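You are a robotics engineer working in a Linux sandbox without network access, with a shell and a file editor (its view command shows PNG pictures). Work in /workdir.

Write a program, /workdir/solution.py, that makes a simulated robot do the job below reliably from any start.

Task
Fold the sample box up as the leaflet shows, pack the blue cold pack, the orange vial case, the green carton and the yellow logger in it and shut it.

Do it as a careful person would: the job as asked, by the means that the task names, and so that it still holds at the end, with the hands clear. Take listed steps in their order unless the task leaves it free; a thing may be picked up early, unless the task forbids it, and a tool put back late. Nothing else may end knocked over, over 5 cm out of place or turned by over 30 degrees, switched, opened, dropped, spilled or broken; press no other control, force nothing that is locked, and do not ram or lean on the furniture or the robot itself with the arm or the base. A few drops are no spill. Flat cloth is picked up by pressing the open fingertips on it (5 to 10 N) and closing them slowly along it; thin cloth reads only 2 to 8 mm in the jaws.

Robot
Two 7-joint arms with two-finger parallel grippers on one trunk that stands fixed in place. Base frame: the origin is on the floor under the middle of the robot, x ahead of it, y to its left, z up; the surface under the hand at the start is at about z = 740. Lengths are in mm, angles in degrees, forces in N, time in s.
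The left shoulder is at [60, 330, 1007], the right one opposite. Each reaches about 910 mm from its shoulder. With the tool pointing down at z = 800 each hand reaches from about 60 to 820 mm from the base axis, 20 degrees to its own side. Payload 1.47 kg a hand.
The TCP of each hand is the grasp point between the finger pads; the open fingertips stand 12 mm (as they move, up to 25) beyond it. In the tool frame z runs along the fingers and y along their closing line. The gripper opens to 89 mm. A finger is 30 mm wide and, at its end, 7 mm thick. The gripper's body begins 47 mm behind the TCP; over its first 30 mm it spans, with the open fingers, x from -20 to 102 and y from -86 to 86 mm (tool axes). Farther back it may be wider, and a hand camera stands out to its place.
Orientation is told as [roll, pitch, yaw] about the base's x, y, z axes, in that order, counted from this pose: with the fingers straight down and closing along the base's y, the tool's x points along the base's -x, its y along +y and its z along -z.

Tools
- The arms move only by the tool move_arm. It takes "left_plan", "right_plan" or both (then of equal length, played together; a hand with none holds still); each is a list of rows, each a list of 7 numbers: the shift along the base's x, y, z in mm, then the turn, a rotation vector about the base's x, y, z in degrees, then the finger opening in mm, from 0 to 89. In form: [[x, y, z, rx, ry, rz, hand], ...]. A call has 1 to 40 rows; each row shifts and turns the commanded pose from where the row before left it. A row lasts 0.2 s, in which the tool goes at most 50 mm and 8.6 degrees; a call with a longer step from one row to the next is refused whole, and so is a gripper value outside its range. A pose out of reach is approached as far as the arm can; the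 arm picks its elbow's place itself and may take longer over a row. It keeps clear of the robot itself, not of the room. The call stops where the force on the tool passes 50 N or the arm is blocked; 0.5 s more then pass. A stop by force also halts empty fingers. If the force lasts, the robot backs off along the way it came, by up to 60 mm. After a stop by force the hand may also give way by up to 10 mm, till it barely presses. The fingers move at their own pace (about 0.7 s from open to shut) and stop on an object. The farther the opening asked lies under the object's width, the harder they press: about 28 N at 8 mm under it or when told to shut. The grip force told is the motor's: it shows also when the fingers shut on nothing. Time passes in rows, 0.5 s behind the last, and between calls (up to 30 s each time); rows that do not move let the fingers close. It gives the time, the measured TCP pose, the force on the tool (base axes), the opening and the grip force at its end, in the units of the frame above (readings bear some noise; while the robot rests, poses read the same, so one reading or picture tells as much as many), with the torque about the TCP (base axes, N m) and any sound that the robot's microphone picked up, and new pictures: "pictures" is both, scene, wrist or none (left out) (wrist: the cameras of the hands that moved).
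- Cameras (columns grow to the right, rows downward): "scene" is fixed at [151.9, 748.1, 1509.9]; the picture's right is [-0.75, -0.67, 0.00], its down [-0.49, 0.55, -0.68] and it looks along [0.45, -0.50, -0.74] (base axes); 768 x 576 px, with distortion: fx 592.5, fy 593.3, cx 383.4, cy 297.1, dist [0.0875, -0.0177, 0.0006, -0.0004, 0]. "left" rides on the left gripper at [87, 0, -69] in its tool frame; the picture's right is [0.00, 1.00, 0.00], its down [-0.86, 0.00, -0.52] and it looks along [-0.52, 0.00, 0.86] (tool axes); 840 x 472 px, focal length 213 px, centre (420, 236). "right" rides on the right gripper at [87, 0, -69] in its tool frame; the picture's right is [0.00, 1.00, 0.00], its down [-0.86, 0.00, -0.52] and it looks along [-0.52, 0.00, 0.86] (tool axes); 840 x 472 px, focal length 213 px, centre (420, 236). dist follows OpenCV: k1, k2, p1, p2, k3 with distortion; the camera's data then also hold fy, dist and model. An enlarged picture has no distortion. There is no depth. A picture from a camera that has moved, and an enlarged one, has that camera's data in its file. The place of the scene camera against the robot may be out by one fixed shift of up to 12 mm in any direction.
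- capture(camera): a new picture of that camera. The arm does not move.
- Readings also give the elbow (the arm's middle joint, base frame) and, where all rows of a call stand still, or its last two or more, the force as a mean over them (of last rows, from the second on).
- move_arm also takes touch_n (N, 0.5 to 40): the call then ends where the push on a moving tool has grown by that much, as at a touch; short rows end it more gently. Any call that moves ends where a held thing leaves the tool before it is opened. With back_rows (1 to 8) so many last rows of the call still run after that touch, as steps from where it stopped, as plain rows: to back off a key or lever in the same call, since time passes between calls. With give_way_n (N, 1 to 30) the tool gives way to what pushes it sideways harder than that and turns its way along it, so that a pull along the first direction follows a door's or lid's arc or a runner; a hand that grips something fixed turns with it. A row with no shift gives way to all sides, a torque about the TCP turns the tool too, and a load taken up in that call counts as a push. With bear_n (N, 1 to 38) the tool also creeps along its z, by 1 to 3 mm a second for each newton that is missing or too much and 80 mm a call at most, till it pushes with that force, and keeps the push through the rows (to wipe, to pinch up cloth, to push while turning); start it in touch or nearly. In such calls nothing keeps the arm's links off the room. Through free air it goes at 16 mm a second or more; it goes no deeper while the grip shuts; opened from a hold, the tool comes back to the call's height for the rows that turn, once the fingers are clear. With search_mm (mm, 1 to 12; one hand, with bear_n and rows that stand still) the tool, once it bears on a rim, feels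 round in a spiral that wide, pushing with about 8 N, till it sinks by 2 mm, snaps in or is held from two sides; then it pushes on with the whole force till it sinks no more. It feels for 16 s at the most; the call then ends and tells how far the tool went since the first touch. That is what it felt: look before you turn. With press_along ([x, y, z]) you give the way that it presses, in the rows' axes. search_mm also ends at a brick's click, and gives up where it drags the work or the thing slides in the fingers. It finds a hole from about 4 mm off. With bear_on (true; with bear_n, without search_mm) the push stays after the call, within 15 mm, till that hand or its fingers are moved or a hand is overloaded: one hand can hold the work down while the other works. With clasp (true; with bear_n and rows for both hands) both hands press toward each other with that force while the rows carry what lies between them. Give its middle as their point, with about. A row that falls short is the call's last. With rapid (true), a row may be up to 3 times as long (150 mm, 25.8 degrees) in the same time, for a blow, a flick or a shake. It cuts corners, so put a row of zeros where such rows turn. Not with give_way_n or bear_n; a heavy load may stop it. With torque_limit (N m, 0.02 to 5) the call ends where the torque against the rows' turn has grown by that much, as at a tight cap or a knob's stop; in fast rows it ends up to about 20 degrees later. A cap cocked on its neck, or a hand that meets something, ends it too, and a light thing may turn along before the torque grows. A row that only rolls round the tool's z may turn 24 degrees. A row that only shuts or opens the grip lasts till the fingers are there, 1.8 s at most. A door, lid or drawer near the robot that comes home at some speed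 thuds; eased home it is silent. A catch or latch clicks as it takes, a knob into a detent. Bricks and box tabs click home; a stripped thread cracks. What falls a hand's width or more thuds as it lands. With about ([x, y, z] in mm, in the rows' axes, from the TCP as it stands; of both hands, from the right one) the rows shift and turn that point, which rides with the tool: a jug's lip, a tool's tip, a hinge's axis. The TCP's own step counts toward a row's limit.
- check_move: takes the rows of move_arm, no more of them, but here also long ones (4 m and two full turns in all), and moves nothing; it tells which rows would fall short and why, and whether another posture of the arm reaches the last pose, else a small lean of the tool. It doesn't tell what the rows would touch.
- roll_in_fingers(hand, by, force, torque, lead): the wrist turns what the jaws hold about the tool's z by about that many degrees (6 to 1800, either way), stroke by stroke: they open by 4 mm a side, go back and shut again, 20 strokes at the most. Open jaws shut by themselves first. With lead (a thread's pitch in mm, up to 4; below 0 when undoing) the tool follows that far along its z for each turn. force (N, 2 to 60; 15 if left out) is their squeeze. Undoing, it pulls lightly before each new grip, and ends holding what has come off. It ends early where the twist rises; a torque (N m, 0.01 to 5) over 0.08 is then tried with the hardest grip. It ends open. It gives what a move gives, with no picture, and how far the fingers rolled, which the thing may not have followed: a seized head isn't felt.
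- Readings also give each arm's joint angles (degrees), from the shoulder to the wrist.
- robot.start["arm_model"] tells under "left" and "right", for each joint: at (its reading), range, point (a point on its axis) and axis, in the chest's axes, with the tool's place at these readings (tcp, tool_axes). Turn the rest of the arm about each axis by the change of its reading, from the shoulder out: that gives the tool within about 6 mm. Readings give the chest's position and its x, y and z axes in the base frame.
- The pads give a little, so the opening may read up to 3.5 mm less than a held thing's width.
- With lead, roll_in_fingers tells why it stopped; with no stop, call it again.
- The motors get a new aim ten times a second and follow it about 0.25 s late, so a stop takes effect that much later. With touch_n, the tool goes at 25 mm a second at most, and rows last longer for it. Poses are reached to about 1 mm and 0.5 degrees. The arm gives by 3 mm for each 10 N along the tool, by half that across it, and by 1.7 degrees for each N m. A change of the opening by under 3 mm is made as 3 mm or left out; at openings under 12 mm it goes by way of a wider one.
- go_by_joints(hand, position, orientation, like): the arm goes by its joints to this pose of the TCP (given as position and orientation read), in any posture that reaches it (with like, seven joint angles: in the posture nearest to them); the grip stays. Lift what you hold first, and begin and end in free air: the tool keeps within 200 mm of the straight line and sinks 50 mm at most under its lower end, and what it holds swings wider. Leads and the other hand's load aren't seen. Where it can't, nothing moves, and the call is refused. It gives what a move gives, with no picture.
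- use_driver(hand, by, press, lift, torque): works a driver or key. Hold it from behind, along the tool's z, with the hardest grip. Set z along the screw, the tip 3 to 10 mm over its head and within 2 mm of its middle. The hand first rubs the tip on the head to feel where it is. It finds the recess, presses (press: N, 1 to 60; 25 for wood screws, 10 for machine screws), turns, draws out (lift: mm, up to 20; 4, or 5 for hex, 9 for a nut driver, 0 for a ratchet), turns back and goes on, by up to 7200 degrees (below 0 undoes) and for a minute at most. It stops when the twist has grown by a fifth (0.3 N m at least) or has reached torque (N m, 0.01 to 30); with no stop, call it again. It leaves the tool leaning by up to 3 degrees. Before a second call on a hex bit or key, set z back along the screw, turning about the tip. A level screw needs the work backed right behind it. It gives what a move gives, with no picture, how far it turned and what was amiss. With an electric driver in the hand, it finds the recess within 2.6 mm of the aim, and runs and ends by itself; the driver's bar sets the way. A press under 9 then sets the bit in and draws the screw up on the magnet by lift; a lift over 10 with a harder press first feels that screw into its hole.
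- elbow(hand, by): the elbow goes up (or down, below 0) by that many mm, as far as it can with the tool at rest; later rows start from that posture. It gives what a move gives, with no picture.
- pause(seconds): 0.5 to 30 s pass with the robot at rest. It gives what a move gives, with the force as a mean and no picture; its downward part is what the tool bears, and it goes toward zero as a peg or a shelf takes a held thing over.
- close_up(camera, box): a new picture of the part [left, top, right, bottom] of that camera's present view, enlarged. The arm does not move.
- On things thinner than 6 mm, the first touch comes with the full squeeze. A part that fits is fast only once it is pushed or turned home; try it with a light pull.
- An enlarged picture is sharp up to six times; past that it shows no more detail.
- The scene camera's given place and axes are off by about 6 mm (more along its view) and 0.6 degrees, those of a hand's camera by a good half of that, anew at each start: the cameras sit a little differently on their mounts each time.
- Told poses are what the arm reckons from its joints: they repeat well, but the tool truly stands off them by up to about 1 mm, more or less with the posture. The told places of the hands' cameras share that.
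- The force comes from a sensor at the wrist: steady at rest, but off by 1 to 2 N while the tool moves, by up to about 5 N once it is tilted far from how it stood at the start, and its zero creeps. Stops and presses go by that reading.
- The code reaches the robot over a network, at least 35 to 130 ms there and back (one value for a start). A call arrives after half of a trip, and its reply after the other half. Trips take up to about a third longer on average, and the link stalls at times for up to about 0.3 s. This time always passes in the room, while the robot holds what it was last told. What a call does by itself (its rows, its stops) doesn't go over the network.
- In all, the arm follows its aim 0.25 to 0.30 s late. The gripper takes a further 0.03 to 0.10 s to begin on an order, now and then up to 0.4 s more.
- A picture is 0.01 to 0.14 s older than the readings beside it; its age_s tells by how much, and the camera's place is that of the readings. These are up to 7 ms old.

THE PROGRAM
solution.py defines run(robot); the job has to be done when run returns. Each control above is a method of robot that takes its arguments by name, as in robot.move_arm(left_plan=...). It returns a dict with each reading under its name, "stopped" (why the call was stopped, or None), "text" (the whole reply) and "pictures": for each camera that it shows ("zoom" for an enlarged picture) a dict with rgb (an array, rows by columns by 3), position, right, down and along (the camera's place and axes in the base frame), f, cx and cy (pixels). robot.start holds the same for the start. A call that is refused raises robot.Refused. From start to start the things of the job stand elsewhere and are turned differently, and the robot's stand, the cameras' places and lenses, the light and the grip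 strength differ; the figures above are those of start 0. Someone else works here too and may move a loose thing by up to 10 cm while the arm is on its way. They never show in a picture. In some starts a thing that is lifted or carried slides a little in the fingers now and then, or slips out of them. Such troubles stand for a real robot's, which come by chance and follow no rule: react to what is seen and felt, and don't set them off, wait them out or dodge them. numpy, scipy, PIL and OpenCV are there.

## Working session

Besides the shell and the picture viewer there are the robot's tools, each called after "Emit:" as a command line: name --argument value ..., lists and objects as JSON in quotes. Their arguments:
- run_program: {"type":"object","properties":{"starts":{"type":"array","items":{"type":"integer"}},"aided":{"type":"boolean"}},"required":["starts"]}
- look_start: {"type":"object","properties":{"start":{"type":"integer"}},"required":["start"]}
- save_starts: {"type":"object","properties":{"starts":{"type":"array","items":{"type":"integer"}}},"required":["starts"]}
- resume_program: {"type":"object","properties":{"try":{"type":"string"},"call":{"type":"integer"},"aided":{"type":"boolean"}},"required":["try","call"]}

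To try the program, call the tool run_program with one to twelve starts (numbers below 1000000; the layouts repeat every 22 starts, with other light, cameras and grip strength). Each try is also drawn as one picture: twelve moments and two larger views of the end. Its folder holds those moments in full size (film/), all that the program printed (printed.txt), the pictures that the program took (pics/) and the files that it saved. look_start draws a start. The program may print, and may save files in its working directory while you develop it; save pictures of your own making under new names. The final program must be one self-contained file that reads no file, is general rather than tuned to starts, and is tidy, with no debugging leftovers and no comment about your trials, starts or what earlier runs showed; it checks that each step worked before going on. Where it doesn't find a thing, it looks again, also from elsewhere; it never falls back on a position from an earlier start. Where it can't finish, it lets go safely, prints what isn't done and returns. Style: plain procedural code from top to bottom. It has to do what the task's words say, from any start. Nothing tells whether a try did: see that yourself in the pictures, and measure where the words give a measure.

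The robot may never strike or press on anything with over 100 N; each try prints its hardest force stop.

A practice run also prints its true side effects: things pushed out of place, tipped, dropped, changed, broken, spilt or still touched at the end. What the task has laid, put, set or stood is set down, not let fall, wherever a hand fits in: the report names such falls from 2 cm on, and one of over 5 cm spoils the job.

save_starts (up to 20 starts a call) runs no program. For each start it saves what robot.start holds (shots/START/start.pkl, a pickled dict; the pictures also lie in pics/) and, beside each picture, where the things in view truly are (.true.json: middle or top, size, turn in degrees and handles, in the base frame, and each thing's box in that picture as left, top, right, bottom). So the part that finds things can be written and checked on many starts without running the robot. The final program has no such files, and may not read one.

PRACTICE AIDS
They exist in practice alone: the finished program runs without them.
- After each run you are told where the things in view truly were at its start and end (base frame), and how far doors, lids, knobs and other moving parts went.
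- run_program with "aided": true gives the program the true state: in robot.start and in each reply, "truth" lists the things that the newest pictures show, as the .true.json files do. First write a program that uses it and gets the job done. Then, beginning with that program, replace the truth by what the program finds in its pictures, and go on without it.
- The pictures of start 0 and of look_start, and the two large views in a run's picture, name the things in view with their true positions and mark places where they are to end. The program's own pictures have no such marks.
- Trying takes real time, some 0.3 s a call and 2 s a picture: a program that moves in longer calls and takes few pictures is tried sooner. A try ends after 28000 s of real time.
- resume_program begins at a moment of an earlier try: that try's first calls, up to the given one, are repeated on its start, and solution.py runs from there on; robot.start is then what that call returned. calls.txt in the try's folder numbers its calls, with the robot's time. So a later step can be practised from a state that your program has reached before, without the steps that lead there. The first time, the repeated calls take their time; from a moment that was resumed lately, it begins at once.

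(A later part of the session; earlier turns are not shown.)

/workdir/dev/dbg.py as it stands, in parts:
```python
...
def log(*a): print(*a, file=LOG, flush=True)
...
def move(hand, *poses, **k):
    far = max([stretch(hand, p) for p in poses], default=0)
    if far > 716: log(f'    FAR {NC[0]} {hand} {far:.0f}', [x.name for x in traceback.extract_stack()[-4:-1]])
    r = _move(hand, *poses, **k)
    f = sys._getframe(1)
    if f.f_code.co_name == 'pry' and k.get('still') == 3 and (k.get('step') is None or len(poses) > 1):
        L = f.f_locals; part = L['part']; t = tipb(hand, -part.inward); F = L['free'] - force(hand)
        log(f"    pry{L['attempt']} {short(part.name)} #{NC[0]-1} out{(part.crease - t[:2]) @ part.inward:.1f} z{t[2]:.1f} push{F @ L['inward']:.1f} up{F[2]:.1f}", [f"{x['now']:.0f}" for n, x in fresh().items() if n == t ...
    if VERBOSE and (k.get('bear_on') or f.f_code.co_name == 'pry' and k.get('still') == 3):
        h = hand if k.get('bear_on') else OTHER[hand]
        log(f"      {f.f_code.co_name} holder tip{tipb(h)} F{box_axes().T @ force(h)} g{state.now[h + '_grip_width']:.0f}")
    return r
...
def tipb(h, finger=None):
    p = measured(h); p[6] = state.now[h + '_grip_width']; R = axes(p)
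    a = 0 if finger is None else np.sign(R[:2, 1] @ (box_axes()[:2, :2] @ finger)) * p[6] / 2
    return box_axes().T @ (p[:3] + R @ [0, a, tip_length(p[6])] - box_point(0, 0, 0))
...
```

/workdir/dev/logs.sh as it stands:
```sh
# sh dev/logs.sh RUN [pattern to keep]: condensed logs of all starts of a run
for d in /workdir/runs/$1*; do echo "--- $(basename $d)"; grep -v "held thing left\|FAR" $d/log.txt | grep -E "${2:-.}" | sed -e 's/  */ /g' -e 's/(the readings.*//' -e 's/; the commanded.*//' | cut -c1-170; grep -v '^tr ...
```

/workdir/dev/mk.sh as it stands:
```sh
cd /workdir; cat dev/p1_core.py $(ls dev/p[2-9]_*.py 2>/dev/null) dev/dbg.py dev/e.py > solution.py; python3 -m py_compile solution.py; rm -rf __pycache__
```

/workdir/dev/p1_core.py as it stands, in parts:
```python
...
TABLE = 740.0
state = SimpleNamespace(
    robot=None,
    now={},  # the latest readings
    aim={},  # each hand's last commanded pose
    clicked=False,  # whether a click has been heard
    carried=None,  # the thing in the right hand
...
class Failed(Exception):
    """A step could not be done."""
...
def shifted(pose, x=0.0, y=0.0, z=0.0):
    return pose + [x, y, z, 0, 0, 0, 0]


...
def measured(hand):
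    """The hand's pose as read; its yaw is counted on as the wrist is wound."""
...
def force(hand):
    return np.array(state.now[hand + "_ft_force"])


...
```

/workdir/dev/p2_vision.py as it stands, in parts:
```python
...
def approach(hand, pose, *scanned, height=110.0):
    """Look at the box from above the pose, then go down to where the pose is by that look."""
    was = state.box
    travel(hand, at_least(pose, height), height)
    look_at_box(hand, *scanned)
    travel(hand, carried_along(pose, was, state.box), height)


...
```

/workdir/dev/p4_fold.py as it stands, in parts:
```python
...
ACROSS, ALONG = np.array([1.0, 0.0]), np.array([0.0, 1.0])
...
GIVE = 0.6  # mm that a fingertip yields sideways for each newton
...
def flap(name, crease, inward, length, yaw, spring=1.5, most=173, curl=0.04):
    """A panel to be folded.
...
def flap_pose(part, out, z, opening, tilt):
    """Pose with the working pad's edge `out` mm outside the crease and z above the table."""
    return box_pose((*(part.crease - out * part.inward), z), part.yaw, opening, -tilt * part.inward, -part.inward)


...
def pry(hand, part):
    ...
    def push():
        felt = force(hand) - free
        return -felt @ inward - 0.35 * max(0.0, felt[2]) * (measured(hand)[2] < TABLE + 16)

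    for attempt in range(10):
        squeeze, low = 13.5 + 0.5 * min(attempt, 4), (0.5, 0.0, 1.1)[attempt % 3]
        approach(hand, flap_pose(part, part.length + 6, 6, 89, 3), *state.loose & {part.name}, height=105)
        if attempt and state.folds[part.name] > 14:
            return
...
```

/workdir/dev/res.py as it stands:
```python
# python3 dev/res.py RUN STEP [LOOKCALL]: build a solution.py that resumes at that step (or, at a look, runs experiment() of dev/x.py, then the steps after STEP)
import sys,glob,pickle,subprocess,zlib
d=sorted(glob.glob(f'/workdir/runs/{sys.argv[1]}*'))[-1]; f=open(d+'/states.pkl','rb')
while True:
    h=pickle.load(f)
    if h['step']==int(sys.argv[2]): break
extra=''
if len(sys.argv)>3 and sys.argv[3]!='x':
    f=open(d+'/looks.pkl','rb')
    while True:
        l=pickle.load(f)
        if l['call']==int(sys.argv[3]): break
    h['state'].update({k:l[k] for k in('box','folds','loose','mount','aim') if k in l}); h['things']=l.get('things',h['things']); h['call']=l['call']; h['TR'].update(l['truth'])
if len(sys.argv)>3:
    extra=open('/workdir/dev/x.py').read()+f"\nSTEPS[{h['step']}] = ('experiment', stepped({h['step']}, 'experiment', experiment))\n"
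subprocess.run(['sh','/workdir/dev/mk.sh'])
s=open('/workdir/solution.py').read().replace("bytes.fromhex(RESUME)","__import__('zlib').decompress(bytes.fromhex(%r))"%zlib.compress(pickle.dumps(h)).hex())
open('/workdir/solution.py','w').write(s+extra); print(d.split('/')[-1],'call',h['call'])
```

```bash
cd /workdir && cat dev/p3_things.py dev/p5_lid.py dev/p6_run.py dev/e.py
```

```text
# ---------------------------------------------------------------- handling the things

LOW, HIGH = 34.0, 72.0  # heights at which a thing is carried over the other things, and over the tray's walls


def tray_stands():
    return state.folds["front wall"] > 80


def clearance(item, pose):
    """The least gap between the fingers in that pose and the other things or the tray's walls."""
    walls = [((0, -78), (206, 10)), ((0, 81), (206, 10)), ((105, 0), (10, 160)), ((-105, 0), (10, 160))] * tray_stands()
    blocks = [(np.array([*box_point(*middle, 0)[:2], state.box[2], 27.5, 0, 0]), np.array([*size, 55]))
              for middle, size in walls]
    blocks += [(other.at, other.size) for other in THINGS if other is not item]
    rises = np.arange(0, 64, 3)
    profile = [(0, 0), *zip(np.interp(rises, [0, 11, 45, 52, 63], [7, 13, 14, 22, 45]), rises)]
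    points = np.array([(x, side * (pose[6] / 2 + out), tip_length(pose[6]) - up)
                       for x in range(-16, 17, 8) for side in (1, -1) for out, up in profile]) @ axes(pose).T + pose[:3]
    return min(np.max(abs((points - middle_of(at)) @ frame_of(at)) - size / 2, axis=1).min() for at, size in blocks)


def plain_grasp(item):
    """The pose that has a flat thing's sides between the pads.

    A far thing is reached by leaning along it, and turns as the pads close.
    """
    bearing = heading(item.at[:2] - SHOULDER["right"])
    skew = wrap(item.at[2] - bearing, 180)
    for lean in range(0, 48, 3):
        along = bearing + skew - np.clip(skew, -0.5 * lean, 0.5 * lean) * (abs(skew) > 40)
        spot, height = item.at[:2] + 0.15 * lean * unit(along), floor_at(item.at) + 4 + 16 * np.sin(np.radians(lean))
        pose = tip_pose(np.array([*spot, TABLE + height]), along - 180, item.size[1], -lean * unit(along))
        if stretch("right", pose) < REACH:
            return opened(pose, item.size[1] + 13 + 0.7 * abs(along - bearing - skew))
    raise Failed("the %s lies out of reach" % item.name)


def other_grasps(item):
    """Upright grasps across any of the thing's axes, for one that lies tilted or hemmed in; the best first."""
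    frame, bearing = frame_of(item.at), heading(item.at[:2] - SHOULDER["right"])
    found = []
    for axis, shift, depth, spare in product((1, 0, 2), (0, 0.28, -0.28), (7, 1), (13, 6)):
        across, lengthways = heading(frame[:, axis]), int(axis == 0)
        span = np.ptp(corners(item, item.at)[:, :2] @ unit(across))
        if abs(frame[2, axis]) < 0.72 and span < 87:
            tip = middle_of(item.at) + shift * item.size[lengthways] * frame[:, lengthways] - [0, 0, depth]
            tip[2] = max(tip[2], TABLE + floor_at(item.at) + 4)
            yaw = bearing + wrap(across + 90 - bearing, 180) - 180
            pose = opened(tip_pose(tip, yaw, item.size[axis]), min(89, span + spare))
            merit = min(clearance(item, pose), 4) + 0.2 * (pose[6] - span + depth)
            merit -= 4 * abs(shift) + 8 * abs(frame[2, axis]) + (axis != 1)
            found.append((merit, pose, item.size[axis], is_flat(item) and axis == 1 and not shift))
    return [grasp[1:] for grasp in sorted(found, key=lambda grasp: -grasp[0])]


def choose_grasp(item):
    """The pose, the width between the pads, and whether the thing can be packed as it is then held."""
    if is_flat(item):
        pose = plain_grasp(item)
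        if pose[4:6].any() or item.misses % 4 < 2 and clearance(item, pose) > 2:
            return pose, item.size[1], not pose[4:6].any()
    grasps = other_grasps(item)
    if not grasps:
        raise Failed("the %s cannot be grasped as it lies" % item.name)
    return grasps[item.misses % len(grasps)]


def locate(item):
    """Look at the thing from just above, following it if it lies elsewhere by now."""
    for _ in range(4):
        if not is_flat(item):
            break
        was = item.at
        travel("right", opened(shifted(plain_grasp(item), z=78), 89))
        item.at = sight(take_view("right"), item)
        if is_flat(item) and np.linalg.norm(item.at[:2] - was[:2]) < 25 and abs(wrap(item.at[2] - was[2], 180)) < 20:
            return
    find_thing(item)


def holds(item):
    """Tells whether the thing is between the fingers; if not, its place is unknown and the hand is taken clear."""
    held = abs(state.now["right_grip_width"] - item.gripped + 1) < 5 and state.now["right_finger_force"] > 1.5
    state.carried = item if held else None
    if not held:
        item.at = None
        grip("right", min(89, max(state.now["right_grip_width"], item.gripped + 6)))
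        rise("right", 125)
    return held


def take(item, pose, width):
    """Close the fingers on the thing; tells whether they have it."""
    item.gripped = width
    travel("right", at_least(pose, 110))
    glide("right", shifted(pose, z=36 if is_flat(item) and clearance(item, pose) > 8 else 60))
    if not move("right", pose, step=5, touch_n=4):
        grip("right", width - item.squeeze)
    item.misses += 1
    if holds(item):
        item.misses = 0
    return item.misses == 0


def carry(item, *goals):
    """Take the held thing up to each goal's height and then across to it; tells whether it is still held."""
    for index, goal in enumerate(goals):
        here = measured("right")
        stopped = move("right", shifted(here, z=max(0, goal[2] - here[2])), opened(goal, here[6]), step=30)
        if not holds(item):
            return False
        if stopped and "held thing" in stopped:
            return carry(item, *goals[index:])
        if stopped:
            raise Failed("the way of the %s is blocked" % item.name)
    return True


def set_down(item, pose, above=LOW):
    """Lower the thing to about the pose till it is felt to stand, and let go; tells whether it was held till then."""
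    if not carry(item, shifted(pose, z=above)):
        return False
    touch("right", (0, 0, -above - 8), 4, step=3)
    if not holds(item):
        return False
    state.carried = None
    grip("right", min(89, item.gripped + 7))
    here = measured("right")
    clear = shifted(here, *(-40 * axes(here)[:, 2]))
    glide("right", clear, at_least(clear, 110))
    return True


def area_map(points):
    """Map of the table within the hull of the points."""
    spots = np.round((points[:, :2] - MAP_CORNER)[:, ::-1] / 4).astype(np.int32)
    return cv2.fillConvexPoly(np.zeros_like(state.free), cv2.convexHull(spots), 1) > 0


def footprint(item, margin):
    return area_map(corners(item, item.at, inset=-margin))


def swept(places, margin, names=tuple(PANELS)):
    """Map of the table that these panels of the flat blank cover on its way through the places, with a margin."""
    outline = np.vstack([PANELS[name].outline for name in names])
    covered = np.any([area_map(outline @ turn(0, 0, yaw).T + [x, y, 0])
                      for was, now in zip(places, places[1:]) for x, y, yaw in np.linspace(was, now, 16)], axis=0)
    return cv2.distanceTransform((~covered).astype(np.uint8), cv2.DIST_L2, 5) * 4 <= margin


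def free_spot(item, taken):
    """The nearest place within easy reach with room for the thing and the fingers."""
    bare = ((state.free > 0) | footprint(item, 16)) & ~taken
    for other in THINGS:
        if other is not item and not other.packed:
            bare &= ~footprint(other, 4)
    room = cv2.distanceTransform(bare.astype(np.uint8), cv2.DIST_L2, 5) * 4
    cells = np.moveaxis(np.indices(room.shape), 0, -1) * 4 + MAP_CORNER
    room *= abs(np.linalg.norm(cells - SHOULDER["right"], axis=2) - 530) < 150
    if room.max() < 44:
        raise Failed("there is no room to put the %s aside" % item.name)
    spots = cells[room >= min(room.max(), 64)]
    return spots[np.argmin(np.linalg.norm(spots - item.at[:2], axis=1))]


def levelled(item, pose, spot):
    """The pose over the spot that turns a thing, grasped tilted in this pose, as near flat as the hand can lean."""
    x, y, z = frame_of(item.at)[:, 2] @ axes(pose)
    bearing = heading(spot - SHOULDER["right"])
    tilt = np.clip(wrap(heading([-z, -x]) + 15, 180) - 15, -42, 25)
    lean = 42 * unit(bearing - 90) if abs(y) > 0.7 else tilt * unit(bearing)
    return np.array([*spot, pose[2], bearing - 180, *lean, pose[6]])


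def lay_aside(item, taken):
    """Lay the held thing flat on a free spot. Over walls it goes high enough to swing down in the fingers."""
    start, spot = measured("right"), free_spot(item, taken)
    block = corners(item, item.at) - start[:3]
    over = shifted(start, *(spot - item.at[:2]), LOW)
    goal = over.copy() if is_flat(item) else levelled(item, start, spot)
    goal[2] = TABLE - (block @ axes(start) @ axes(goal).T)[:, 2].min()
    high = tray_stands() or not is_flat(item)
    if high:
        over = at_least(over, 82 + np.linalg.norm(block, axis=1).max())
    if carry(item, over) and set_down(item, goal, HIGH if high else LOW):
        state.free |= footprint(item, 16) & area_map(state.top) & ~taken
        item.at = lying_flat(item, spot, item.at[2]) if is_flat(item) else None


def put_aside(item, taken):
    """Move the thing to a free spot, if it lies in the way or cannot be packed from where it is."""
    def awkward():
        return not is_flat(item) or (taken & footprint(item, 0)).any() or not choose_grasp(item)[2]

    for _ in range(10):
        if awkward():
            locate(item)
        if not awkward():
            return
        if take(item, *choose_grasp(item)[:2]):
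            lay_aside(item, taken)
    raise Failed("the %s could not be put aside" % item.name)


def slide_in_fingers(item):
    """How far the thing, held high over the tray, has slid toward the hand's camera, as its near end shows."""
    view, pose = take_view("right"), measured("right")
    masks = [cv2.medianBlur((colour(view.red, view.blue) & view.tinted).astype(np.uint8), 5) for colour in item.colours]
    ends = [((on_plane(view, outline[:, 0], HIGH) - pose[:2]) @ axes(pose)[:2, 0]).max()
            for mask in masks for outline in outlines(mask) if cv2.contourArea(outline) > 2500]
    return np.clip(min(ends) + 1.5 - item.size[0] / 2, -15, 15) if ends else 0.0


def bring_in(item):
    """Carry the held thing to the tray and endways over its front wall, then turn it and set it down in its place."""
    def pose(u, v, height, yaw):
        return box_pose((u, v, height + 4), yaw, item.size[1])

    start, lane = measured("right"), 0.6 * item.place[0]
    endways = -90 if start[3] > -180 else -270
    off_wall = shifted(start, *(box_axes() @ [0, min(0, -145 - in_box(start)[1]), LOW]))
    way = [] if floor_at(item.at) else [off_wall, pose(lane, -145, LOW, endways)]
    if not carry(item, *way, pose(lane, 0, HIGH, endways)):
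        return False
    goal = pose(item.place[0] - slide_in_fingers(item), item.place[1], 3, -180)
    if not (carry(item, pose(lane, 0, LOW + 3, endways)) and set_down(item, goal)):
        return False
    item.at = lying_flat(item, goal, state.box[2])
    return True


def look_at_tray():
    travel("right", box_pose((0, -15, 140), -180, 89))
    look_at_box("right", *state.loose & {"back wall"})


def lies_well(item):
    """Flat in its place, and clear of where the lid's wings and flap come down."""
    inside = np.all(abs(in_box(corners(item, item.at)) - [0, 2]) < [88, 64])
    return is_flat(item) and inside and np.linalg.norm(in_box(item.at) - item.place) < 9


def pack(item):
    """Set the thing down in its place in the tray, anew if it slips or is seen to lie badly."""
    for _ in range(12):
        if not item.packed:
            look_at_tray()
        locate(item)
        if item.packed and lies_well(item):
            return
        item.packed = False
        pose, width, ready = choose_grasp(item)
        if not take(item, pose, width):
            continue
        if ready:
            item.packed = bring_in(item)
        else:
            lay_aside(item, swept([state.box, state.box], 30, ("base", "flap")))
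    raise Failed("the %s could not be packed" % item.name)


# ---------------------------------------------------------------- the lid

def lid_point(total, radius, off=0.0):
    """(v, z) of a point on the lid, or `off` mm outside it, when back wall and then lid have turned by `total`."""
    hinge = np.array([81.5, 1.5]) + 53 * unit(min(total, 90))
    return hinge + radius * unit(total) + off * unit(total - 90)


def hold_side_wall():
    approach("right", box_pose((-101.5, -30, 40), -270, 35, -42 * ALONG), height=130)
    grip("right", 0)


def let_go_side_wall():
    grip("right", 30)
    glide("right", *[shifted(measured("right"), *(box_axes() @ [0, v, 70])) for v in (-70, -115)])


def lift_lid(lying):
    """Lift the lid by its far wing from the angle it lies at, which creases the back wall."""
    def pose(total, opening):
        return box_pose((94, *lid_point(total, 100, -24)), 270, opening, (30 - total) * ALONG - 8 * ACROSS)

    hold_side_wall()
    approach("left", pose(lying, 35), height=130)
    grip("left", 0)
    glide("left", *[pose(total, 0) for total in np.linspace(lying, 85, 18)], still=2)
    wait(5)
    glide("left", *[pose(total, 0) for total in np.linspace(80, 40, 9)], loaded=True)
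    grip("left", 35)
    glide("left", shifted(measured("left"), *(-70 * axes(measured("left"))[:, 2])))
    rise("left", 260)
    let_go_side_wall()
    park("left")


def raise_back_wall():
    for _ in range(3):
        lift_lid(max(0.0, state.folds["back wall"]))
        state.folds["back wall"] = 32.0
        state.loose.add("back wall")
        look_at_tray()
        if state.folds["back wall"] > 18:
            return
    raise Failed("the back wall would not come up")


def push_pose(total):
    """The left hand pushing the lid; it turns and opens on the way, to go over into the straddle."""
    radius, off = np.interp(total, [128, 145], [120, 80]), np.interp(total, [0, 50, 120, 145], [25, 15, 4, 1.5])
    v, z = lid_point(total, radius, off)
    return box_pose((0, v, max(z, 22)), np.interp(total, [70, 120], [270, 180]), np.interp(total, [100, 125], [20, 89]),
                    40 * ALONG, ACROSS - ALONG)


def straddle_pose(total):
    """The left hand with one finger on the lid and the other behind the back wall."""
    behind = np.array([84.0, 42.0])
    points = np.array([lid_point(total, radius, 1.5) for radius in np.arange(60, 100, 0.2)]) - behind
    front = points[np.argmin(abs(np.linalg.norm(points, axis=1) - 89))]
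    return box_pose((0, *behind), 180, 89, wrap(180 - heading(front)) * ALONG, ALONG)


def tuck_pose(v, z, lean):
    return box_pose((0, v, z), -270, 50, -lean * ALONG)


def swing_lid_over():
    """Push the lid, which first stands the back wall up and then bends at its own crease."""
    hold_side_wall()
    travel("left", shifted(push_pose(15), y=70), height=240)
    glide("left", *map(push_pose, np.arange(15, 129, 4)), still=2)
    let_go_side_wall()
    state.folds.update({"back wall": 90.0, "lid": 38.0})
    state.loose.add("lid")
    see_box("right")
    glide("left", *map(push_pose, np.linspace(131, 143, 5)))


def swing_sprung_lid_over():
    """A creased lid would bend too soon, so the back wall is pushed up, with the right hand backing the tray."""
    def pose(v, opening):
        return box_pose((0, v, 42), 180, opening, 72 * ALONG, ALONG)

    travel("right", tuck_pose(-115, 22, 35))
    glide("right", tuck_pose(-97, 22, 35), step=6)
    travel("left", pose(180, 0), height=240)
    over = map(straddle_pose, np.linspace(112, 146, 9))
    glide("left", pose(90, 0), pose(89, 20), pose(87, 55), *over, step=8, still=2)
    glide("right", tuck_pose(-140, 30, 35), tuck_pose(-150, 100, 30))


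def tuck_lid_in():
    """The left hand brings the lid down while the right one bends its flap in behind the front wall."""
    glide("left", *map(straddle_pose, np.linspace(146, 160, 6)), still=2)
    state.folds.update({"back wall": 90.0, "lid": 70.0})
    see_box("right")
    travel("right", tuck_pose(-122, 72, 0), height=95)
    glide("right", tuck_pose(-105, 67, 0), tuck_pose(-93, 61, 5), tuck_pose(-80, 60, 14), step=6, still=2)
    glide("left", *map(straddle_pose, (162, 164, 166, 167)), still=2)
    glide("right", tuck_pose(-110, 70, 14), tuck_pose(-150, 100, 30))
    glide("left", *map(straddle_pose, np.linspace(170, 180.5, 6)), still=2)
    wait(20)
    down = measured("left")
    glide("left", shifted(down, y=4, z=10), shifted(down, y=4, z=100), step=15)
    park("left")


def lid_is_down():
    """Look whether the lid lies shut, stands ajar or has sprung wide open."""
    for height in (110, 170, 230):
        travel("right", box_pose((40, -140, height), -180, 89))
        for angle, scanned in ((90.0, ["lid"]), (55.0, ["back wall", "lid"])):
            state.folds.update({"back wall": angle, "lid": angle})
            if see_box("right", scanned):
                return state.folds["back wall"] + state.folds["lid"] > 174
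    raise Failed("the lid could not be made out")


def shut_lid():
    """Shut the lid, and see after a while that it has stayed down."""
    for swing in (swing_lid_over, swing_sprung_lid_over, swing_sprung_lid_over):
        slide_tray()
        swing()
        tuck_lid_in()
        wait(10)
        if lid_is_down():
            park("right")
            return
    raise Failed("the lid keeps springing open")


# ---------------------------------------------------------------- the job

def pack_things():
    """Pack the things, then see that the later ones have not shifted the earlier."""
    for item in THINGS + THINGS[:-1]:
        pack(item)


def let_go():
    """Set down what is still held and take both hands clear."""
    if state.carried is not None:
        touch("right", (0, 0, TABLE - measured("right")[2]), 4, step=5)
    for hand in SIDE:
        grip(hand, min(89, state.now[hand + "_grip_width"] + 20))
        move(hand, at_least(measured(hand), 200))


STEPS = [("find the box and the things", survey),
         ("bring the box within reach", bring_to_work_place),
         ("raise the sides", raise_sides),
         ("fold the ears in", fold_ears),
         ("fold the front wall over", close_front),
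         ("fold the lid's wings and flap", fold_wings_and_flap),
         ("raise the back wall", raise_back_wall),
         ("pack the things", pack_things),
         ("shut the lid", shut_lid)]


def run(robot):
    state.robot = robot
    note(robot.start)
    for hand in SIDE:
        state.aim[hand] = measured(hand)
    for number, (_, step) in enumerate(STEPS):
        try:
            step()
        except (Failed, robot.Refused) as trouble:
            let_go()
            print("Stopped: %s. Not done: %s." % (trouble, "; ".join(name for name, _ in STEPS[number:])))
            return
    print("The box is folded, packed and shut.")
_run = run
def run(robot):
    if robot.start['t'] < 1: return _run(robot)
    import os
    here = pickle.loads(bytes.fromhex(RESUME))
    vars(state).update(here['state']); TR.update(here['TR']); NC[0] = here['call']
    for t, (at, packed) in zip(THINGS, here['things']): t.at, t.packed = at if at is None or len(at) == 6 else lying_flat(t, at, at[2]), packed
    del STEPS[:here['step']]
    _run(robot)
```

```bash
cd /workdir && sh dev/logs.sh 074_start111 "pry|FAIL|look|hold|==" | tail -n 60; for r in 071 074; do sh dev/logs.sh $r "pry[0-9] f " | grep -v "^ *$" | cut -c1-70; done | head -150
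```

```text
--- 074_start111
#16 t39 == 0 box[633.3 111.7 20.4] 
 look#18 r ok n269/271 a[0 0] err[-0.3 -2. -0.2] 
#21 t49 hold r tip[ 0. -49.4 5.9] F[-5.9 -1. 25.6] g0 
 look#23 l ok n241/255 a[0 0] err[-1.1 -1.2 -0.2] 
 look#25 l ok n243/258 a[0 0] err[-1. -1.2 -0.2] 
 pry0 NS #28 out51.8 z0.4 push8.4 up-4.5 ['-0']
 pry0 NS #32 out34.5 z29.9 push14.1 up-4.5 ['34']
#33 t69 pry NS l tip[-127.2 22.7 33.1] F[ 0.3 0.1 -0.3] g89 NS12
 look#42 l ok n239/249 a[0 0] err[-0.4 -0.2 -0.4] NS53/51
#42 t88 == 1 box[540.6 236.8 0.3] 
 look#44 r ok n269/273 a[0 0] err[ 0.6 -2.7 -0.2] NS51/51
#47 t98 hold r tip[ 0.8 -50. 6.1] F[-5.7 -5.5 26.3] g0 NS51
 look#54 l ok n208/224 a[0 0] err[-1.2 -0.7 -0.4] NbE-38/-38 NfE-16/-38 NS95/94
 look#56 l ok n205/277 a[0 0] err[-0.5 -0.4 -0.4] NbE-38/-38 NfE-38/-38 NS97/94
 pry0 FS #59 out52.8 z2.1 push8.8 up0.0 ['2']
 pry0 FS #62 out36.8 z36.9 push8.6 up-2.9 ['44']
#63 t138 pry FS l tip[127. 20.4 33.6] F[ 0.1 0.3 -0.3] g88 NbE-38 NfE-38 NS94 FS19
 look#69 l ok n215/230 a[0 0] err[-0.7 -1.1 0.1] FbE-12/-13 FfE-12/-13 FS89/87 NbE-37/-38 NfE-38/-38 NS95/94
#69 t161 == 2 box[541.3 237.9 1.2] NbE-38 NfE-38 NS94 FbE-13 FfE-13 FS87
 look#71 l ok n271/283 a[0 0] err[-0.6 0.2 0.1] FbE-13/-13 FfE-14/-13 FS88/87 NbE-38/-38 NfE-39/-38 NS95/94
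 look#77 l ok n249/276 a[0 0] err[-0.9 0.5 -0.2] FbE90/92 FfE-14/-13 FS89/88 NbE-38/-38 NfE-39/-38 NS95/94
 look#83 l ok n226/261 a[0 0] err[0.2 0.1 0.1] FbE90/92 FfE-13/-13 FS89/88 NbE90/92 NfE-38/-38 NS90/90
 look#86 l ok n290/327 a[0 0] err[-0.1 0.3 -0.5] FfE-14/-13 FS89/88 NfE-37 NS91/90
#89 t204 hold l tip[ 0.8 57.8 4.8] F[-11.3 0.4 33.2] g0 NbE92 NfE-38 NS90 FbE92 FfE-13 FS88
 look#91 r ok n244/261 a[0 0] err[ 0.9 -1.1 -0.3] FfE-14/-13 FS88/88 NfE-38/-38 NS90/90
 look#97 r ok n224/253 a[0 0] err[ 0.3 -1. -0. ] FfE90/91 FS88/87 NfE-37 NS91/90
 look#103 r ok n200/241 a[0 0] err[ 1.5 -1.2 -0.1] FfE89/91 FS89/87 NfE90/92 NS90/89
#103 t236 == 3 box[544.5 232.8 0.6] 
 look#105 r ok n184/222 a[0 0] err[-1. -0.6 0.1] FS87/87 NS91/89
 pry0 f #108 out107.4 z1.2 push2.7 up-3.9 ['0']
 look#110 r ok n181/218 a[0 0] err[-0.8 -0.3 0.1] FS87/87 NS91/89
 pry1 f #113 out106.4 z1.4 push2.1 up-3.6 ['0']
 look#115 r ok n183/219 a[0 0] err[-0.7 -1.3 0.1] FS87/87 NS91/89
 pry2 f #118 out105.9 z1.4 push1.0 up-2.1 ['0']
 look#120 r ok n177/216 a[0 0] err[-0.3 -1.4 0. ] FS87/87 NS91/89
 pry3 f #123 out106.2 z1.4 push1.5 up-3.1 ['0']
 look#125 r ok n180/218 a[0 0] err[-0.4 -1.5 0. ] FS87/87 NS91/89
 pry4 f #128 out108.0 z0.9 push3.0 up-4.1 ['0']
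 look#131 r ok n181/216 a[0 0] err[-0.2 -1.2 -0. ] FS87/87 NS91/89
 pry5 f #134 out106.1 z1.2 push2.3 up-3.0 ['0']
 look#136 r ok n183/219 a[0 0] err[-0.9 -1.4 -0.1] FS87/87 NS92/89
 pry6 f #139 out107.3 z1.3 push1.9 up-3.1 ['0']
 look#141 r ok n180/218 a[0 0] err[-0.7 -1.5 -0.1] FS87/87 NS91/89
 pry7 f #144 out106.4 z1.3 push2.2 up-3.8 ['-0']
 look#146 r ok n177/219 a[0 0] err[-1.1 -1.4 -0. ] FS87/87 NS89/89
 pry8 f #149 out106.6 z1.2 push2.5 up-3.2 ['-0']
 look#151 r ok n183/219 a[0 0] err[-0.8 -1.2 -0.1] FS87/87 NS91/89
 pry9 f #154 out107.2 z1.2 push2.1 up-2.6 ['-0']
FAILED pry:1015 < push_up:1023 < set_fold:1044 < close_front:1221 the front wall would not come off the table
Stopped: the front wall would not come off the table. Not done: fold the front wall over; fold the lid's wings and flap; raise the back wall; pack the things; shut the lid.
--- 071_start100
 pry0 f #106 out110.2 z-0.5 push5.2 up-1.6 ['0']
 pry0 f #110 out63.3 z66.7 push-0.2 up0.0 ['-0']
 pry1 f #116 out109.4 z-0.7 push5.0 up-3.4 ['-0']
 pry1 f #120 out64.3 z66.6 push2.9 up-0.7 ['24']
The box is folded, packed and shut.
--- 071_start68
 pry0 f #128 out109.9 z0.3 push5.3 up-2.5 ['-0']
 pry0 f #132 out63.7 z67.3 push-0.0 up-0.1 ['-0']
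 pry1 f #138 out109.0 z0.6 push4.6 up-4.1 ['-0']
 pry1 f #142 out64.8 z65.7 push3.6 up-1.0 ['19']
The box is folded, packed and shut.
--- 071_start88
 pry0 f #148 out111.0 z1.2 push8.0 up-5.1 ['-0']
 pry0 f #151 out64.7 z66.6 push-0.0 up0.1 ['-0']
 pry1 f #157 out110.5 z1.2 push6.8 up-4.9 ['-0']
 pry1 f #161 out66.3 z66.6 push3.6 up-0.6 ['21']
The box is folded, packed and shut.
--- 071_start89
 pry0 f #106 out110.8 z0.6 push7.3 up-5.4 ['0']
 pry0 f #110 out63.2 z66.8 push-0.0 up-0.2 ['-0']
 pry1 f #116 out108.6 z0.7 push5.3 up-4.5 ['-0']
 pry1 f #120 out64.6 z66.3 push3.5 up-1.1 ['24']
The box is folded, packed and shut.
--- 071_start91
 pry0 f #106 out110.2 z0.4 push6.2 up-4.1 ['-0']
 pry0 f #110 out62.8 z66.9 push0.5 up-0.1 ['-0']
 pry1 f #116 out109.1 z0.3 push6.9 up-4.8 ['-0']
 pry1 f #120 out64.4 z66.3 push3.2 up-1.1 ['25']
The box is folded, packed and shut.
--- 071_start92
 pry0 f #125 out110.3 z0.5 push6.5 up-3.6 ['-0']
 pry0 f #129 out63.2 z66.7 push-0.4 up0.5 ['-0']
 pry1 f #135 out108.6 z0.4 push6.5 up-4.1 ['-0']
 pry1 f #139 out65.0 z66.2 push3.9 up-1.0 ['22']
The box is folded, packed and shut.
--- 071_start93
 pry0 f #117 out110.2 z0.5 push6.3 up-3.5 ['-0']
 pry0 f #121 out62.8 z67.2 push0.0 up-0.1 ['-0']
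 pry1 f #127 out107.9 z0.3 push3.1 up-3.4 ['-0']
 pry1 f #130 out64.8 z66.0 push3.1 up-0.6 ['24']
The box is folded, packed and shut.
--- 071_start94
 pry0 f #136 out110.9 z0.5 push7.0 up-3.1 ['-0']
 pry0 f #140 out63.6 z66.6 push-0.1 up0.2 ['-0']
 pry1 f #146 out109.6 z0.6 push6.3 up-5.2 ['-0']
 pry1 f #150 out64.3 z65.7 push3.0 up-0.6 ['19']
The box is folded, packed and shut.
--- 071_start95
 pry0 f #108 out110.5 z0.6 push8.5 up-4.3 ['0']
 pry0 f #112 out64.6 z67.6 push0.2 up-0.2 ['0']
 pry1 f #118 out109.3 z0.3 push5.5 up-3.3 ['-0']
 pry1 f #121 out65.4 z66.4 push2.8 up0.0 ['26']
The box is folded, packed and shut.
--- 071_start96
 pry0 f #106 out110.5 z1.2 push7.0 up-5.1 ['-0']
 pry0 f #110 out63.8 z67.1 push0.0 up0.0 ['0']
 pry1 f #116 out109.2 z1.2 push5.6 up-4.1 ['-0']
 pry1 f #120 out65.0 z66.0 push4.2 up-1.6 ['24']
The box is folded, packed and shut.
--- 071_start97
 pry0 f #118 out107.9 z2.9 push2.9 up-4.4 ['-0']
 pry0 f #122 out53.2 z67.0 push-0.1 up0.1 ['-0']
 pry1 f #128 out110.5 z0.4 push8.1 up-4.5 ['-0']
 pry1 f #132 out63.1 z66.0 push0.5 up-0.3 ['0']
 pry2 f #138 out108.2 z0.4 push4.3 up-1.5 ['-0']
 pry2 f #142 out63.1 z67.8 push2.8 up-0.1 ['26']
The box is folded, packed and shut.
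--- 071_start98
 pry0 f #117 out109.6 z1.1 push4.6 up-4.3 ['0']
 pry0 f #121 out62.8 z66.2 push-0.1 up-0.2 ['-0']
 pry1 f #127 out108.1 z1.2 push3.4 up-3.6 ['-0']
 pry1 f #130 out63.5 z66.1 push3.1 up-0.3 ['25']
The box is folded, packed and shut.
--- 074_start101
 pry0 f #129 out110.6 z0.3 push6.5 up-3.6 ['0']
 pry0 f #133 out62.6 z66.3 push0.2 up-0.1 ['-0']
 pry1 f #139 out109.1 z0.1 push5.1 up-3.6 ['-0']
 pry1 f #143 out63.8 z66.4 push3.6 up-0.9 ['26']
The box is folded, packed and shut.
--- 074_start102
 pry0 f #132 out109.7 z0.5 push6.2 up-2.9 ['-0']
 pry0 f #135 out64.3 z67.0 push0.0 up-0.1 ['0']
 pry1 f #141 out109.1 z0.4 push5.0 up-3.7 ['-0']
 pry1 f #145 out64.1 z66.4 push3.9 up-1.7 ['19']
The box is folded, packed and shut.
--- 074_start103
 pry0 f #120 out110.2 z0.5 push6.7 up-4.3 ['-0']
 pry0 f #124 out63.3 z66.7 push0.1 up0.3 ['-0']
 pry1 f #130 out108.4 z0.5 push4.6 up-3.2 ['-0']
 pry1 f #134 out63.4 z67.0 push3.4 up-1.1 ['24']
The box is folded, packed and shut.
--- 074_start104
 pry0 f #131 out110.5 z0.7 push6.4 up-3.3 ['-0']
 pry0 f #135 out62.9 z67.2 push-0.1 up0.3 ['-0']
 pry1 f #141 out109.1 z0.5 push4.6 up-3.5 ['-0']
 pry1 f #145 out64.1 z66.5 push3.7 up-1.3 ['24']
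The box is folded, packed and shut.
--- 074_start105
 pry0 f #145 out110.5 z0.4 push7.0 up-3.8 ['-0']
 pry0 f #149 out63.4 z67.4 push-0.1 up0.2 ['-0']
 pry1 f #155 out109.0 z0.2 push5.6 up-3.3 ['-0']
 pry1 f #159 out65.4 z66.3 push3.6 up-1.4 ['24']
The box is folded, packed and shut.
--- 074_start106
 pry0 f #109 out110.3 z0.6 push5.9 up-3.9 ['-0']
 pry0 f #113 out63.2 z66.8 push0.0 up0.1 ['-0']
 pry1 f #119 out109.0 z0.6 push5.5 up-3.4 ['-0']
 pry1 f #123 out65.1 z66.9 push3.7 up-1.5 ['23']
The box is folded, packed and shut.
--- 074_start107
 pry0 f #131 out109.9 z0.2 push6.3 up-3.8 ['-0']
 pry0 f #135 out62.3 z67.1 push-0.3 up0.4 ['-0']
 pry1 f #141 out108.4 z0.4 push3.3 up-2.3 ['-0']
 pry1 f #145 out63.9 z66.1 push3.5 up-1.1 ['24']
The box is folded, packed and shut.
--- 074_start110
 pry0 f #137 out111.2 z-0.0 push7.3 up-3.0 ['-0']
 pry0 f #141 out64.7 z66.7 push-0.1 up0.2 ['-0']
 pry1 f #147 out110.6 z-0.1 push6.3 up-3.9 ['-0']
 pry1 f #151 out66.1 z66.3 push3.5 up-1.0 ['24']
The box is folded, packed and shut.
--- 074_start111
 pry0 f #108 out107.4 z1.2 push2.7 up-3.9 ['0']
 pry1 f #113 out106.4 z1.4 push2.1 up-3.6 ['0']
 pry2 f #118 out105.9 z1.4 push1.0 up-2.1 ['0']
 pry3 f #123 out106.2 z1.4 push1.5 up-3.1 ['0']
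 pry4 f #128 out108.0 z0.9 push3.0 up-4.1 ['0']
 pry5 f #134 out106.1 z1.2 push2.3 up-3.0 ['0']
 pry6 f #139 out107.3 z1.3 push1.9 up-3.1 ['0']
 pry7 f #144 out106.4 z1.3 push2.2 up-3.8 ['-0']
 pry8 f #149 out106.6 z1.2 push2.5 up-3.2 ['-0']
 pry9 f #154 out107.2 z1.2 push2.1 up-2.6 ['-0']
Stopped: the front wall would not come off the table. Not done: fold t
--- 074_start112
 pry0 f #129 out110.3 z0.2 push7.5 up-2.7 ['-0']
 pry0 f #133 out62.9 z67.8 push0.0 up0.1 ['-0']
 pry1 f #139 out108.6 z0.2 push4.5 up-2.8 ['-0']
 pry1 f #143 out65.0 z65.7 push3.6 up-1.2 ['20']
The box is folded, packed and shut.
--- 074_start117
 pry0 f #110 out110.3 z0.9 push6.6 up-4.6 ['-0']
 pry0 f #114 out62.7 z67.2 push-0.5 up0.1 ['-0']
 pry1 f #120 out108.9 z0.5 push5.7 up-5.0 ['-0']
 pry1 f #123 out65.0 z65.8 push3.5 up-0.8 ['24']
The box is folded, packed and shut.
--- 074_start99
 pry0 f #129 out110.3 z0.7 push7.6 up-4.2 ['-0']
 pry0 f #133 out63.1 z66.6 push0.3 up-0.2 ['-0']
 pry1 f #139 out108.7 z0.6 push5.0 up-4.6 ['-0']
```

```bash
cd /workdir && ls runs/074_start111 runs/074_start111/film | head -40; cat dev/v.py; grep -n "" runs/074_start111/calls.txt | sed -n 104,112p | cut -c1-400; cat runs/074_start111/printed.txt | cut -c1-600
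```

```text
runs/074_start111:
calls.txt
film
film.png
log.txt
looks.pkl
pics
printed.txt
solution.py
states.pkl

runs/074_start111/film:
00_0s.png
01_22s.png
02_43s.png
03_60s.png
04_81s.png
05_97s.png
06_125s.png
07_156s.png
08_189s.png
09_229s.png
10_270s.png
11_317s.png
# python3 dev/v.py RUN call call ... : looks with item masks and the box model as it was before the look
exec(open('/workdir/dev/off.py').read())
import sys
L=looks(rundir(sys.argv[1])); out=[]
for c in sys.argv[2:]:
    v=load(L[int(c)]); im=draw(v,state.box,state.folds,1) if state.box is not None else cv2.imread(v.file)
    for it in THINGS:
        m=(it.colours[-1](v.red,v.blue)&v.tinted).astype(np.uint8)
        cv2.drawContours(im,cv2.findContours(m,cv2.RETR_EXTERNAL,cv2.CHAIN_APPROX_NONE)[0],-1,dict(b=(255,255,0),o=(255,0,255),g=(0,0,255),y=(255,0,0))[it.name[0]],1)
    cv2.putText(im,c,(70,14),0,.5,(0,0,255),1); out.append(im[:400,60:780])
if len(out)%2 and len(out)>1: out.append(out[0]*0)
cv2.imwrite('/workdir/tmp/a.png',np.vstack([np.hstack(out[i:i+2]) for i in range(0,len(out),2)]))
104:104 239.4 s move_arm
105:105 239.5 s capture
106:106 240.9 s move_arm
107:107 242.1 s move_arm
108:108 244.7 s move_arm
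109:109 246.9 s move_arm
110:110 247.0 s capture
111:111 248.6 s move_arm
112:112 249.6 s move_arm
Stopped: the front wall would not come off the table. Not done: fold the front wall over; fold the lid's wings and flap; raise the back wall; pack the things; shut the lid.
```

```bash
cd /workdir && python3 dev/v.py 074_start111 105 151
```

```text
(no output)
```

View /workdir/tmp/a.png

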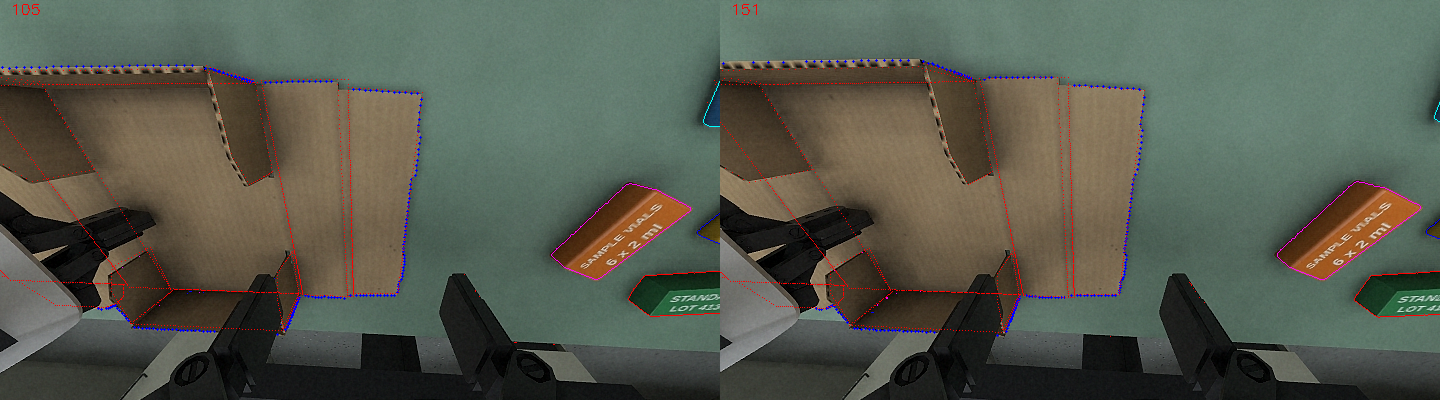

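```bash
cd /workdir && mkdir -p dev/bak11 && cp dev/p*.py dev/bak11/ && python3 - <<'E'
p='dev/p4_fold.py'; s=open(p).read()
old="""        return -felt @ inward - 0.35 * max(0.0, felt[2]) * (measured(hand)[2] < TABLE + 16)

"""
new="""        return -felt @ inward - 0.35 * max(0.0, felt[2]) * (measured(hand)[2] < TABLE + 16)

    def press_on(by):
        move(hand, shifted(state.aim[hand], *(by * inward)), loaded=True, step=3, still=3)

"""
assert old in s; s=s.replace(old,new)
old="""        for _ in range(3):
            if 1.5 < push() < squeeze - 1.2:
                further = GIVE * (squeeze - push()) * inward
                move(hand, shifted(state.aim[hand], *further), loaded=True, step=3, still=3)
"""
new="""        for _ in range(3):
            if push() < 2:
                press_on(2.5)
        for _ in range(3):
            if 1.5 < push() < squeeze - 1.2:
                press_on(GIVE * (squeeze - push()))
"""
assert old in s; s=s.replace(old,new)
open(p,'w').write(s)
p='dev/dbg.py'; s=open(p).read()
s=s.replace("""    f = sys._getframe(1)
    if f.f_code.co_name == 'pry' and k.get('still') == 3 and (k.get('step') is None or len(poses) > 1):""","""    f = sys._getframe(1); on = f.f_code.co_name == 'press_on' and f.f_locals['by'] == 2.5
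    if on: f = f.f_back
    if f.f_code.co_name == 'pry' and k.get('still') == 3 and (k.get('step') is None or len(poses) > 1 or on):""")
open(p,'w').write(s)
E
python3 dev/res.py 074_start111 4
```

```text
074_start111 call 103
```

Emit:
resume_program --try "074_start111" --call 103 --aided true

```text
start 111: the program ran to its end; ended at 359 s after 85 calls; force stops 0; side effects: none; picture: runs/075_start111/film.png
truly, at the start (base frame, mm): sample box middle [634.0, 112.0, 741.0], turned 21.0 degrees; blue cold pack middle [660.0, -182.0, 750.0], turned 108.0 degrees; sample box inside top [633.0, 114.0, 743.0], turned 21.0 degrees; orange vial case middle [542.0, -132.0, 751.0], turned -21.0 degrees; green carton middle [480.0, -244.0, 751.0], turned -81.0 degrees; yellow logger middle [550.0, -245.0, 749.0], turned 167.0 degrees; sample box left back ear middle [476.0, 168.0, 741.0], turned to 0.0 degrees (shut 90.0, open 0.0); sample box left lid wing middle [449.0, 272.0, 741.0], turned to 0.0 degrees (shut 90.0, open 0.0); sample box left side middle [514.0, 67.0, 741.0], turned to 0.0 degrees (shut 90.0, open 0.0); sample box back wall middle [596.0, 214.0, 741.0], turned to -0.0 degrees (shut 90.0, open 0.0); sample box lid middle [560.0, 310.0, 741.0], turned to 0.0 degrees (shut 90.0, open 0.0); sample box left front ear middle [552.0, -33.0, 741.0], turned to -0.0 degrees (shut 90.0, open 0.0); sample box inner wall middle [693.0, -45.0, 741.0], turned to -0.0 degrees (shut 90.0, open 0.0); sample box wall top middle [682.0, -17.0, 741.0], turned to -0.0 degrees (shut 90.0, open 0.0); sample box lid flap middle [525.0, 402.0, 741.0], turned to 0.0 degrees (shut 90.0, open 0.0); sample box front wall middle [672.0, 11.0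, 741.0], turned to -0.0 degrees (shut 90.0, open 0.0)
truly, at the end (base frame, mm): sample box middle [543.0, 235.0, 742.0], turned 1.0 degrees; blue cold pack middle [660.0, -182.0, 750.0], turned 108.0 degrees; sample box inside top [543.0, 237.0, 743.0], turned 1.0 degrees; orange vial case middle [542.0, -132.0, 751.0], turned -21.0 degrees; green carton middle [480.0, -244.0, 751.0], turned -81.0 degrees; yellow logger middle [550.0, -245.0, 749.0], turned 167.0 degrees; sample box right back ear middle [615.0, 314.0, 769.0], turned to 91.9 degrees (shut 90.0, open 0.0); sample box left back ear middle [469.0, 311.0, 768.0], turned to 91.8 degrees (shut 90.0, open 0.0); sample box right front ear middle [618.0, 159.0, 769.0], turned to 90.9 degrees (shut 90.0, open 0.0); sample box left front ear middle [472.0, 157.0, 768.0], turned to 92.0 degrees (shut 90.0, open 0.0); sample box wall top middle [545.0, 97.0, 741.0], turned to -0.0 degrees (shut 90.0, open 0.0); sample box front wall middle [545.0, 127.0, 742.0], turned to 0.0 degrees (shut 90.0, open 0.0); sample box inner wall middle [546.0, 68.0, 741.0], turned to 0.0 degrees (shut 90.0, open 0.0); sample box back wall middle [541.0, 344.0, 741.0], turned to -0.0 degrees (shut 90.0, open 0.0); sample box right side middle [646.0, 237.0, 768.0], turned to 87.4 degrees (shut 90.0, open 0.0); sample box left side middle [441.0, 234.0, 768.0], turned to 89.2 degrees (shut 90.0, open 0.0)
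truly, parts that move: sample box left back ear turns from 90 (shut) to 0 (open) degrees: 0 at the start, -67.9 to 158.3 on the way, 91.8 at the end; sample box left lid wing turns from 90 (shut) to 0 (open) degrees: 0 at the start, 0 to 0 on the way, 0 at the end; sample box left side turns from 90 (shut) to 0 (open) degrees: 0 at the start, 0 to 157.6 on the way, 89.2 at the end; sample box back wall turns from 90 (shut) to 0 (open) degrees: -0 at the start, -0 to -0 on the way, -0 at the end; sample box lid turns from 90 (shut) to 0 (open) degrees: 0 at the start, 0 to 0 on the way, -0 at the end; sample box left front ear turns from 90 (shut) to 0 (open) degrees: -0 at the start, -68 to 158.8 on the way, 92 at the end; sample box inner wall turns from 90 (shut) to 0 (open) degrees: -0 at the start, -0 to -0 on the way, 0 at the end; sample box wall top turns from 90 (shut) to 0 (open) degrees: -0 at the start, -0 to -0 on the way, -0 at the end
Stopped: the front wall would not come off the table. Not done: fold the front wall over; fold the lid's wings and flap; raise the back wall; pack the things; shut the lid.
```

```bash
cd /workdir && sh dev/logs.sh 075 | head -70
```

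```text
--- 075_start111
 look#105 r ok n184/222 a[0 0] err[-1.1 -0.8 0.1] FS87/87 NS91/89
 pry0 f #108 out106.5 z1.3 push1.9 up-2.5 ['0']
 pry0 f #109 out103.3 z1.3 push2.6 up-4.2 ['0']
 pry0 f #110 out101.1 z1.2 push3.1 up-3.6 ['0']
 pry0 f #111 out98.7 z1.2 push2.4 up-3.5 ['-0']
 look#113 r ok n177/217 a[0 0] err[-0.8 -1.3 0.1] FS87/87 NS91/89
 pry1 f #116 out106.9 z1.2 push1.9 up-3.1 ['-0']
 pry1 f #117 out103.3 z1.4 push1.8 up-4.0 ['-0']
 pry1 f #118 out100.8 z1.1 push2.1 up-3.2 ['-0']
 pry1 f #119 out98.7 z1.4 push1.8 up-2.9 ['-0']
 look#121 r ok n179/217 a[0 0] err[-0.5 -1.2 0. ] FS87/87 NS91/89
 pry2 f #124 out106.1 z1.3 push0.8 up-1.6 ['-0']
 pry2 f #125 out104.1 z1.4 push-0.2 up-1.4 ['-0']
 pry2 f #126 out101.8 z1.1 push1.5 up-2.6 ['-0']
 pry2 f #127 out98.6 z1.3 push1.0 up-1.8 ['-0']
 look#129 r ok n184/219 a[0 0] err[-0.9 -1.5 0. ] FS87/87 NS89/89
 pry3 f #132 out107.0 z1.0 push2.8 up-3.4 ['-0']
 pry3 f #133 out104.1 z1.3 push1.9 up-3.4 ['-0']
 pry3 f #134 out101.3 z1.4 push1.8 up-2.7 ['-0']
 pry3 f #135 out98.9 z1.5 push1.8 up-2.6 ['-0']
 look#137 r ok n172/218 a[0 0] err[-1.2 -2.4 -0.2] FS88/87 NS94/89
 pry4 f #140 out106.3 z1.0 push1.4 up-3.0 ['-0']
 pry4 f #141 out104.3 z1.2 push2.6 up-4.1 ['-0']
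 pry4 f #142 out101.3 z1.3 push2.4 up-4.8 ['-0']
 pry4 f #143 out98.9 z1.1 push2.7 up-4.2 ['-0']
 look#145 r ok n178/217 a[0 0] err[-1.2 -1.2 -0.1] FS87/87 NS91/89
 pry5 f #148 out107.0 z1.2 push2.3 up-2.9 ['-0']
 pry5 f #149 out103.8 z1.3 push2.3 up-3.0 ['-0']
 pry5 f #150 out100.9 z1.3 push2.2 up-2.9 ['-0']
 pry5 f #151 out98.7 z1.5 push1.7 up-2.7 ['-0']
 look#153 r ok n177/217 a[0 0] err[-1. -1.2 0.2] FS87/87 NS91/89
 pry6 f #156 out107.4 z1.0 push2.4 up-3.6 ['-0']
 pry6 f #157 out104.5 z1.1 push1.8 up-3.6 ['-0']
 pry6 f #158 out101.5 z1.3 push1.9 up-3.5 ['-0']
 pry6 f #159 out99.1 z1.2 push1.9 up-3.8 ['-0']
 look#161 r ok n182/218 a[0 0] err[-0.5 -1. 0.1] FS87/87 NS91/89
 pry7 f #164 out106.8 z1.1 push2.3 up-2.6 ['-0']
 pry7 f #165 out104.3 z1.1 push2.5 up-3.8 ['-0']
 pry7 f #166 out101.6 z1.3 push2.2 up-2.8 ['-0']
 pry7 f #167 out99.7 z1.3 push1.8 up-2.7 ['-0']
 look#169 r ok n178/219 a[0 0] err[-0.5 -1.2 0.1] FS87/87 NS91/89
 pry8 f #172 out106.3 z1.3 push1.9 up-2.0 ['-0']
 pry8 f #173 out103.6 z1.3 push1.4 up-3.1 ['-0']
 pry8 f #174 out101.4 z1.3 push0.6 up-2.2 ['-0']
 pry8 f #175 out98.3 z1.1 push1.1 up-2.6 ['-0']
 look#177 r ok n182/217 a[0 0] err[-0.7 -1. 0.2] FS87/87 NS90/89
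 pry9 f #180 out107.0 z1.3 push1.8 up-3.2 ['-0']
 pry9 f #181 out103.8 z1.5 push1.1 up-3.3 ['-0']
 pry9 f #182 out101.4 z1.3 push2.2 up-4.0 ['-0']
 pry9 f #183 out98.9 z1.2 push2.2 up-3.7 ['-0']
FAILED pry:1020 < push_up:1028 < set_fold:1049 < close_front:1226 the front wall would not come off the table
Stopped: the front wall would not come off the table. Not done: fold the front wall over; fold the lid's wings and flap; raise the back wall; pack the things; shut the lid.
```

```bash
cd /workdir && cat > dev/x.py <<'E'
def experiment():
    part = flap("front wall", (0, -81.5), ALONG, 111, -180, spring=0, most=92, curl=0.2)
    hand = 'right'
    approach(hand, flap_pose(part, part.length + 8, 6, 89, 3), height=105)
    for tilt in (3, 6):
      for out in (119, 95):
        move(hand, flap_pose(part, out, 8, 89, tilt), still=2); free = force(hand)
        for z in (2, 0.5, -1, -2.5, -4):
            move(hand, flap_pose(part, out, z, 89, tilt), still=3)
            t = tipb(hand, -part.inward); o = tipb(hand, part.inward)
            log('tilt', tilt, 'out', out, 'cmd', z, 'tip', t, 'other', o, 'F', force(hand) - free, 'T', np.array(state.now['right_torque']) * 100, 'g', state.now['right_grip_width'])
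        move(hand, flap_pose(part, out, 8, 89, tilt), still=2)
    raise Failed('end')
E
python3 dev/res.py 074_start111 4 x
```

```text
074_start111 call 103
```

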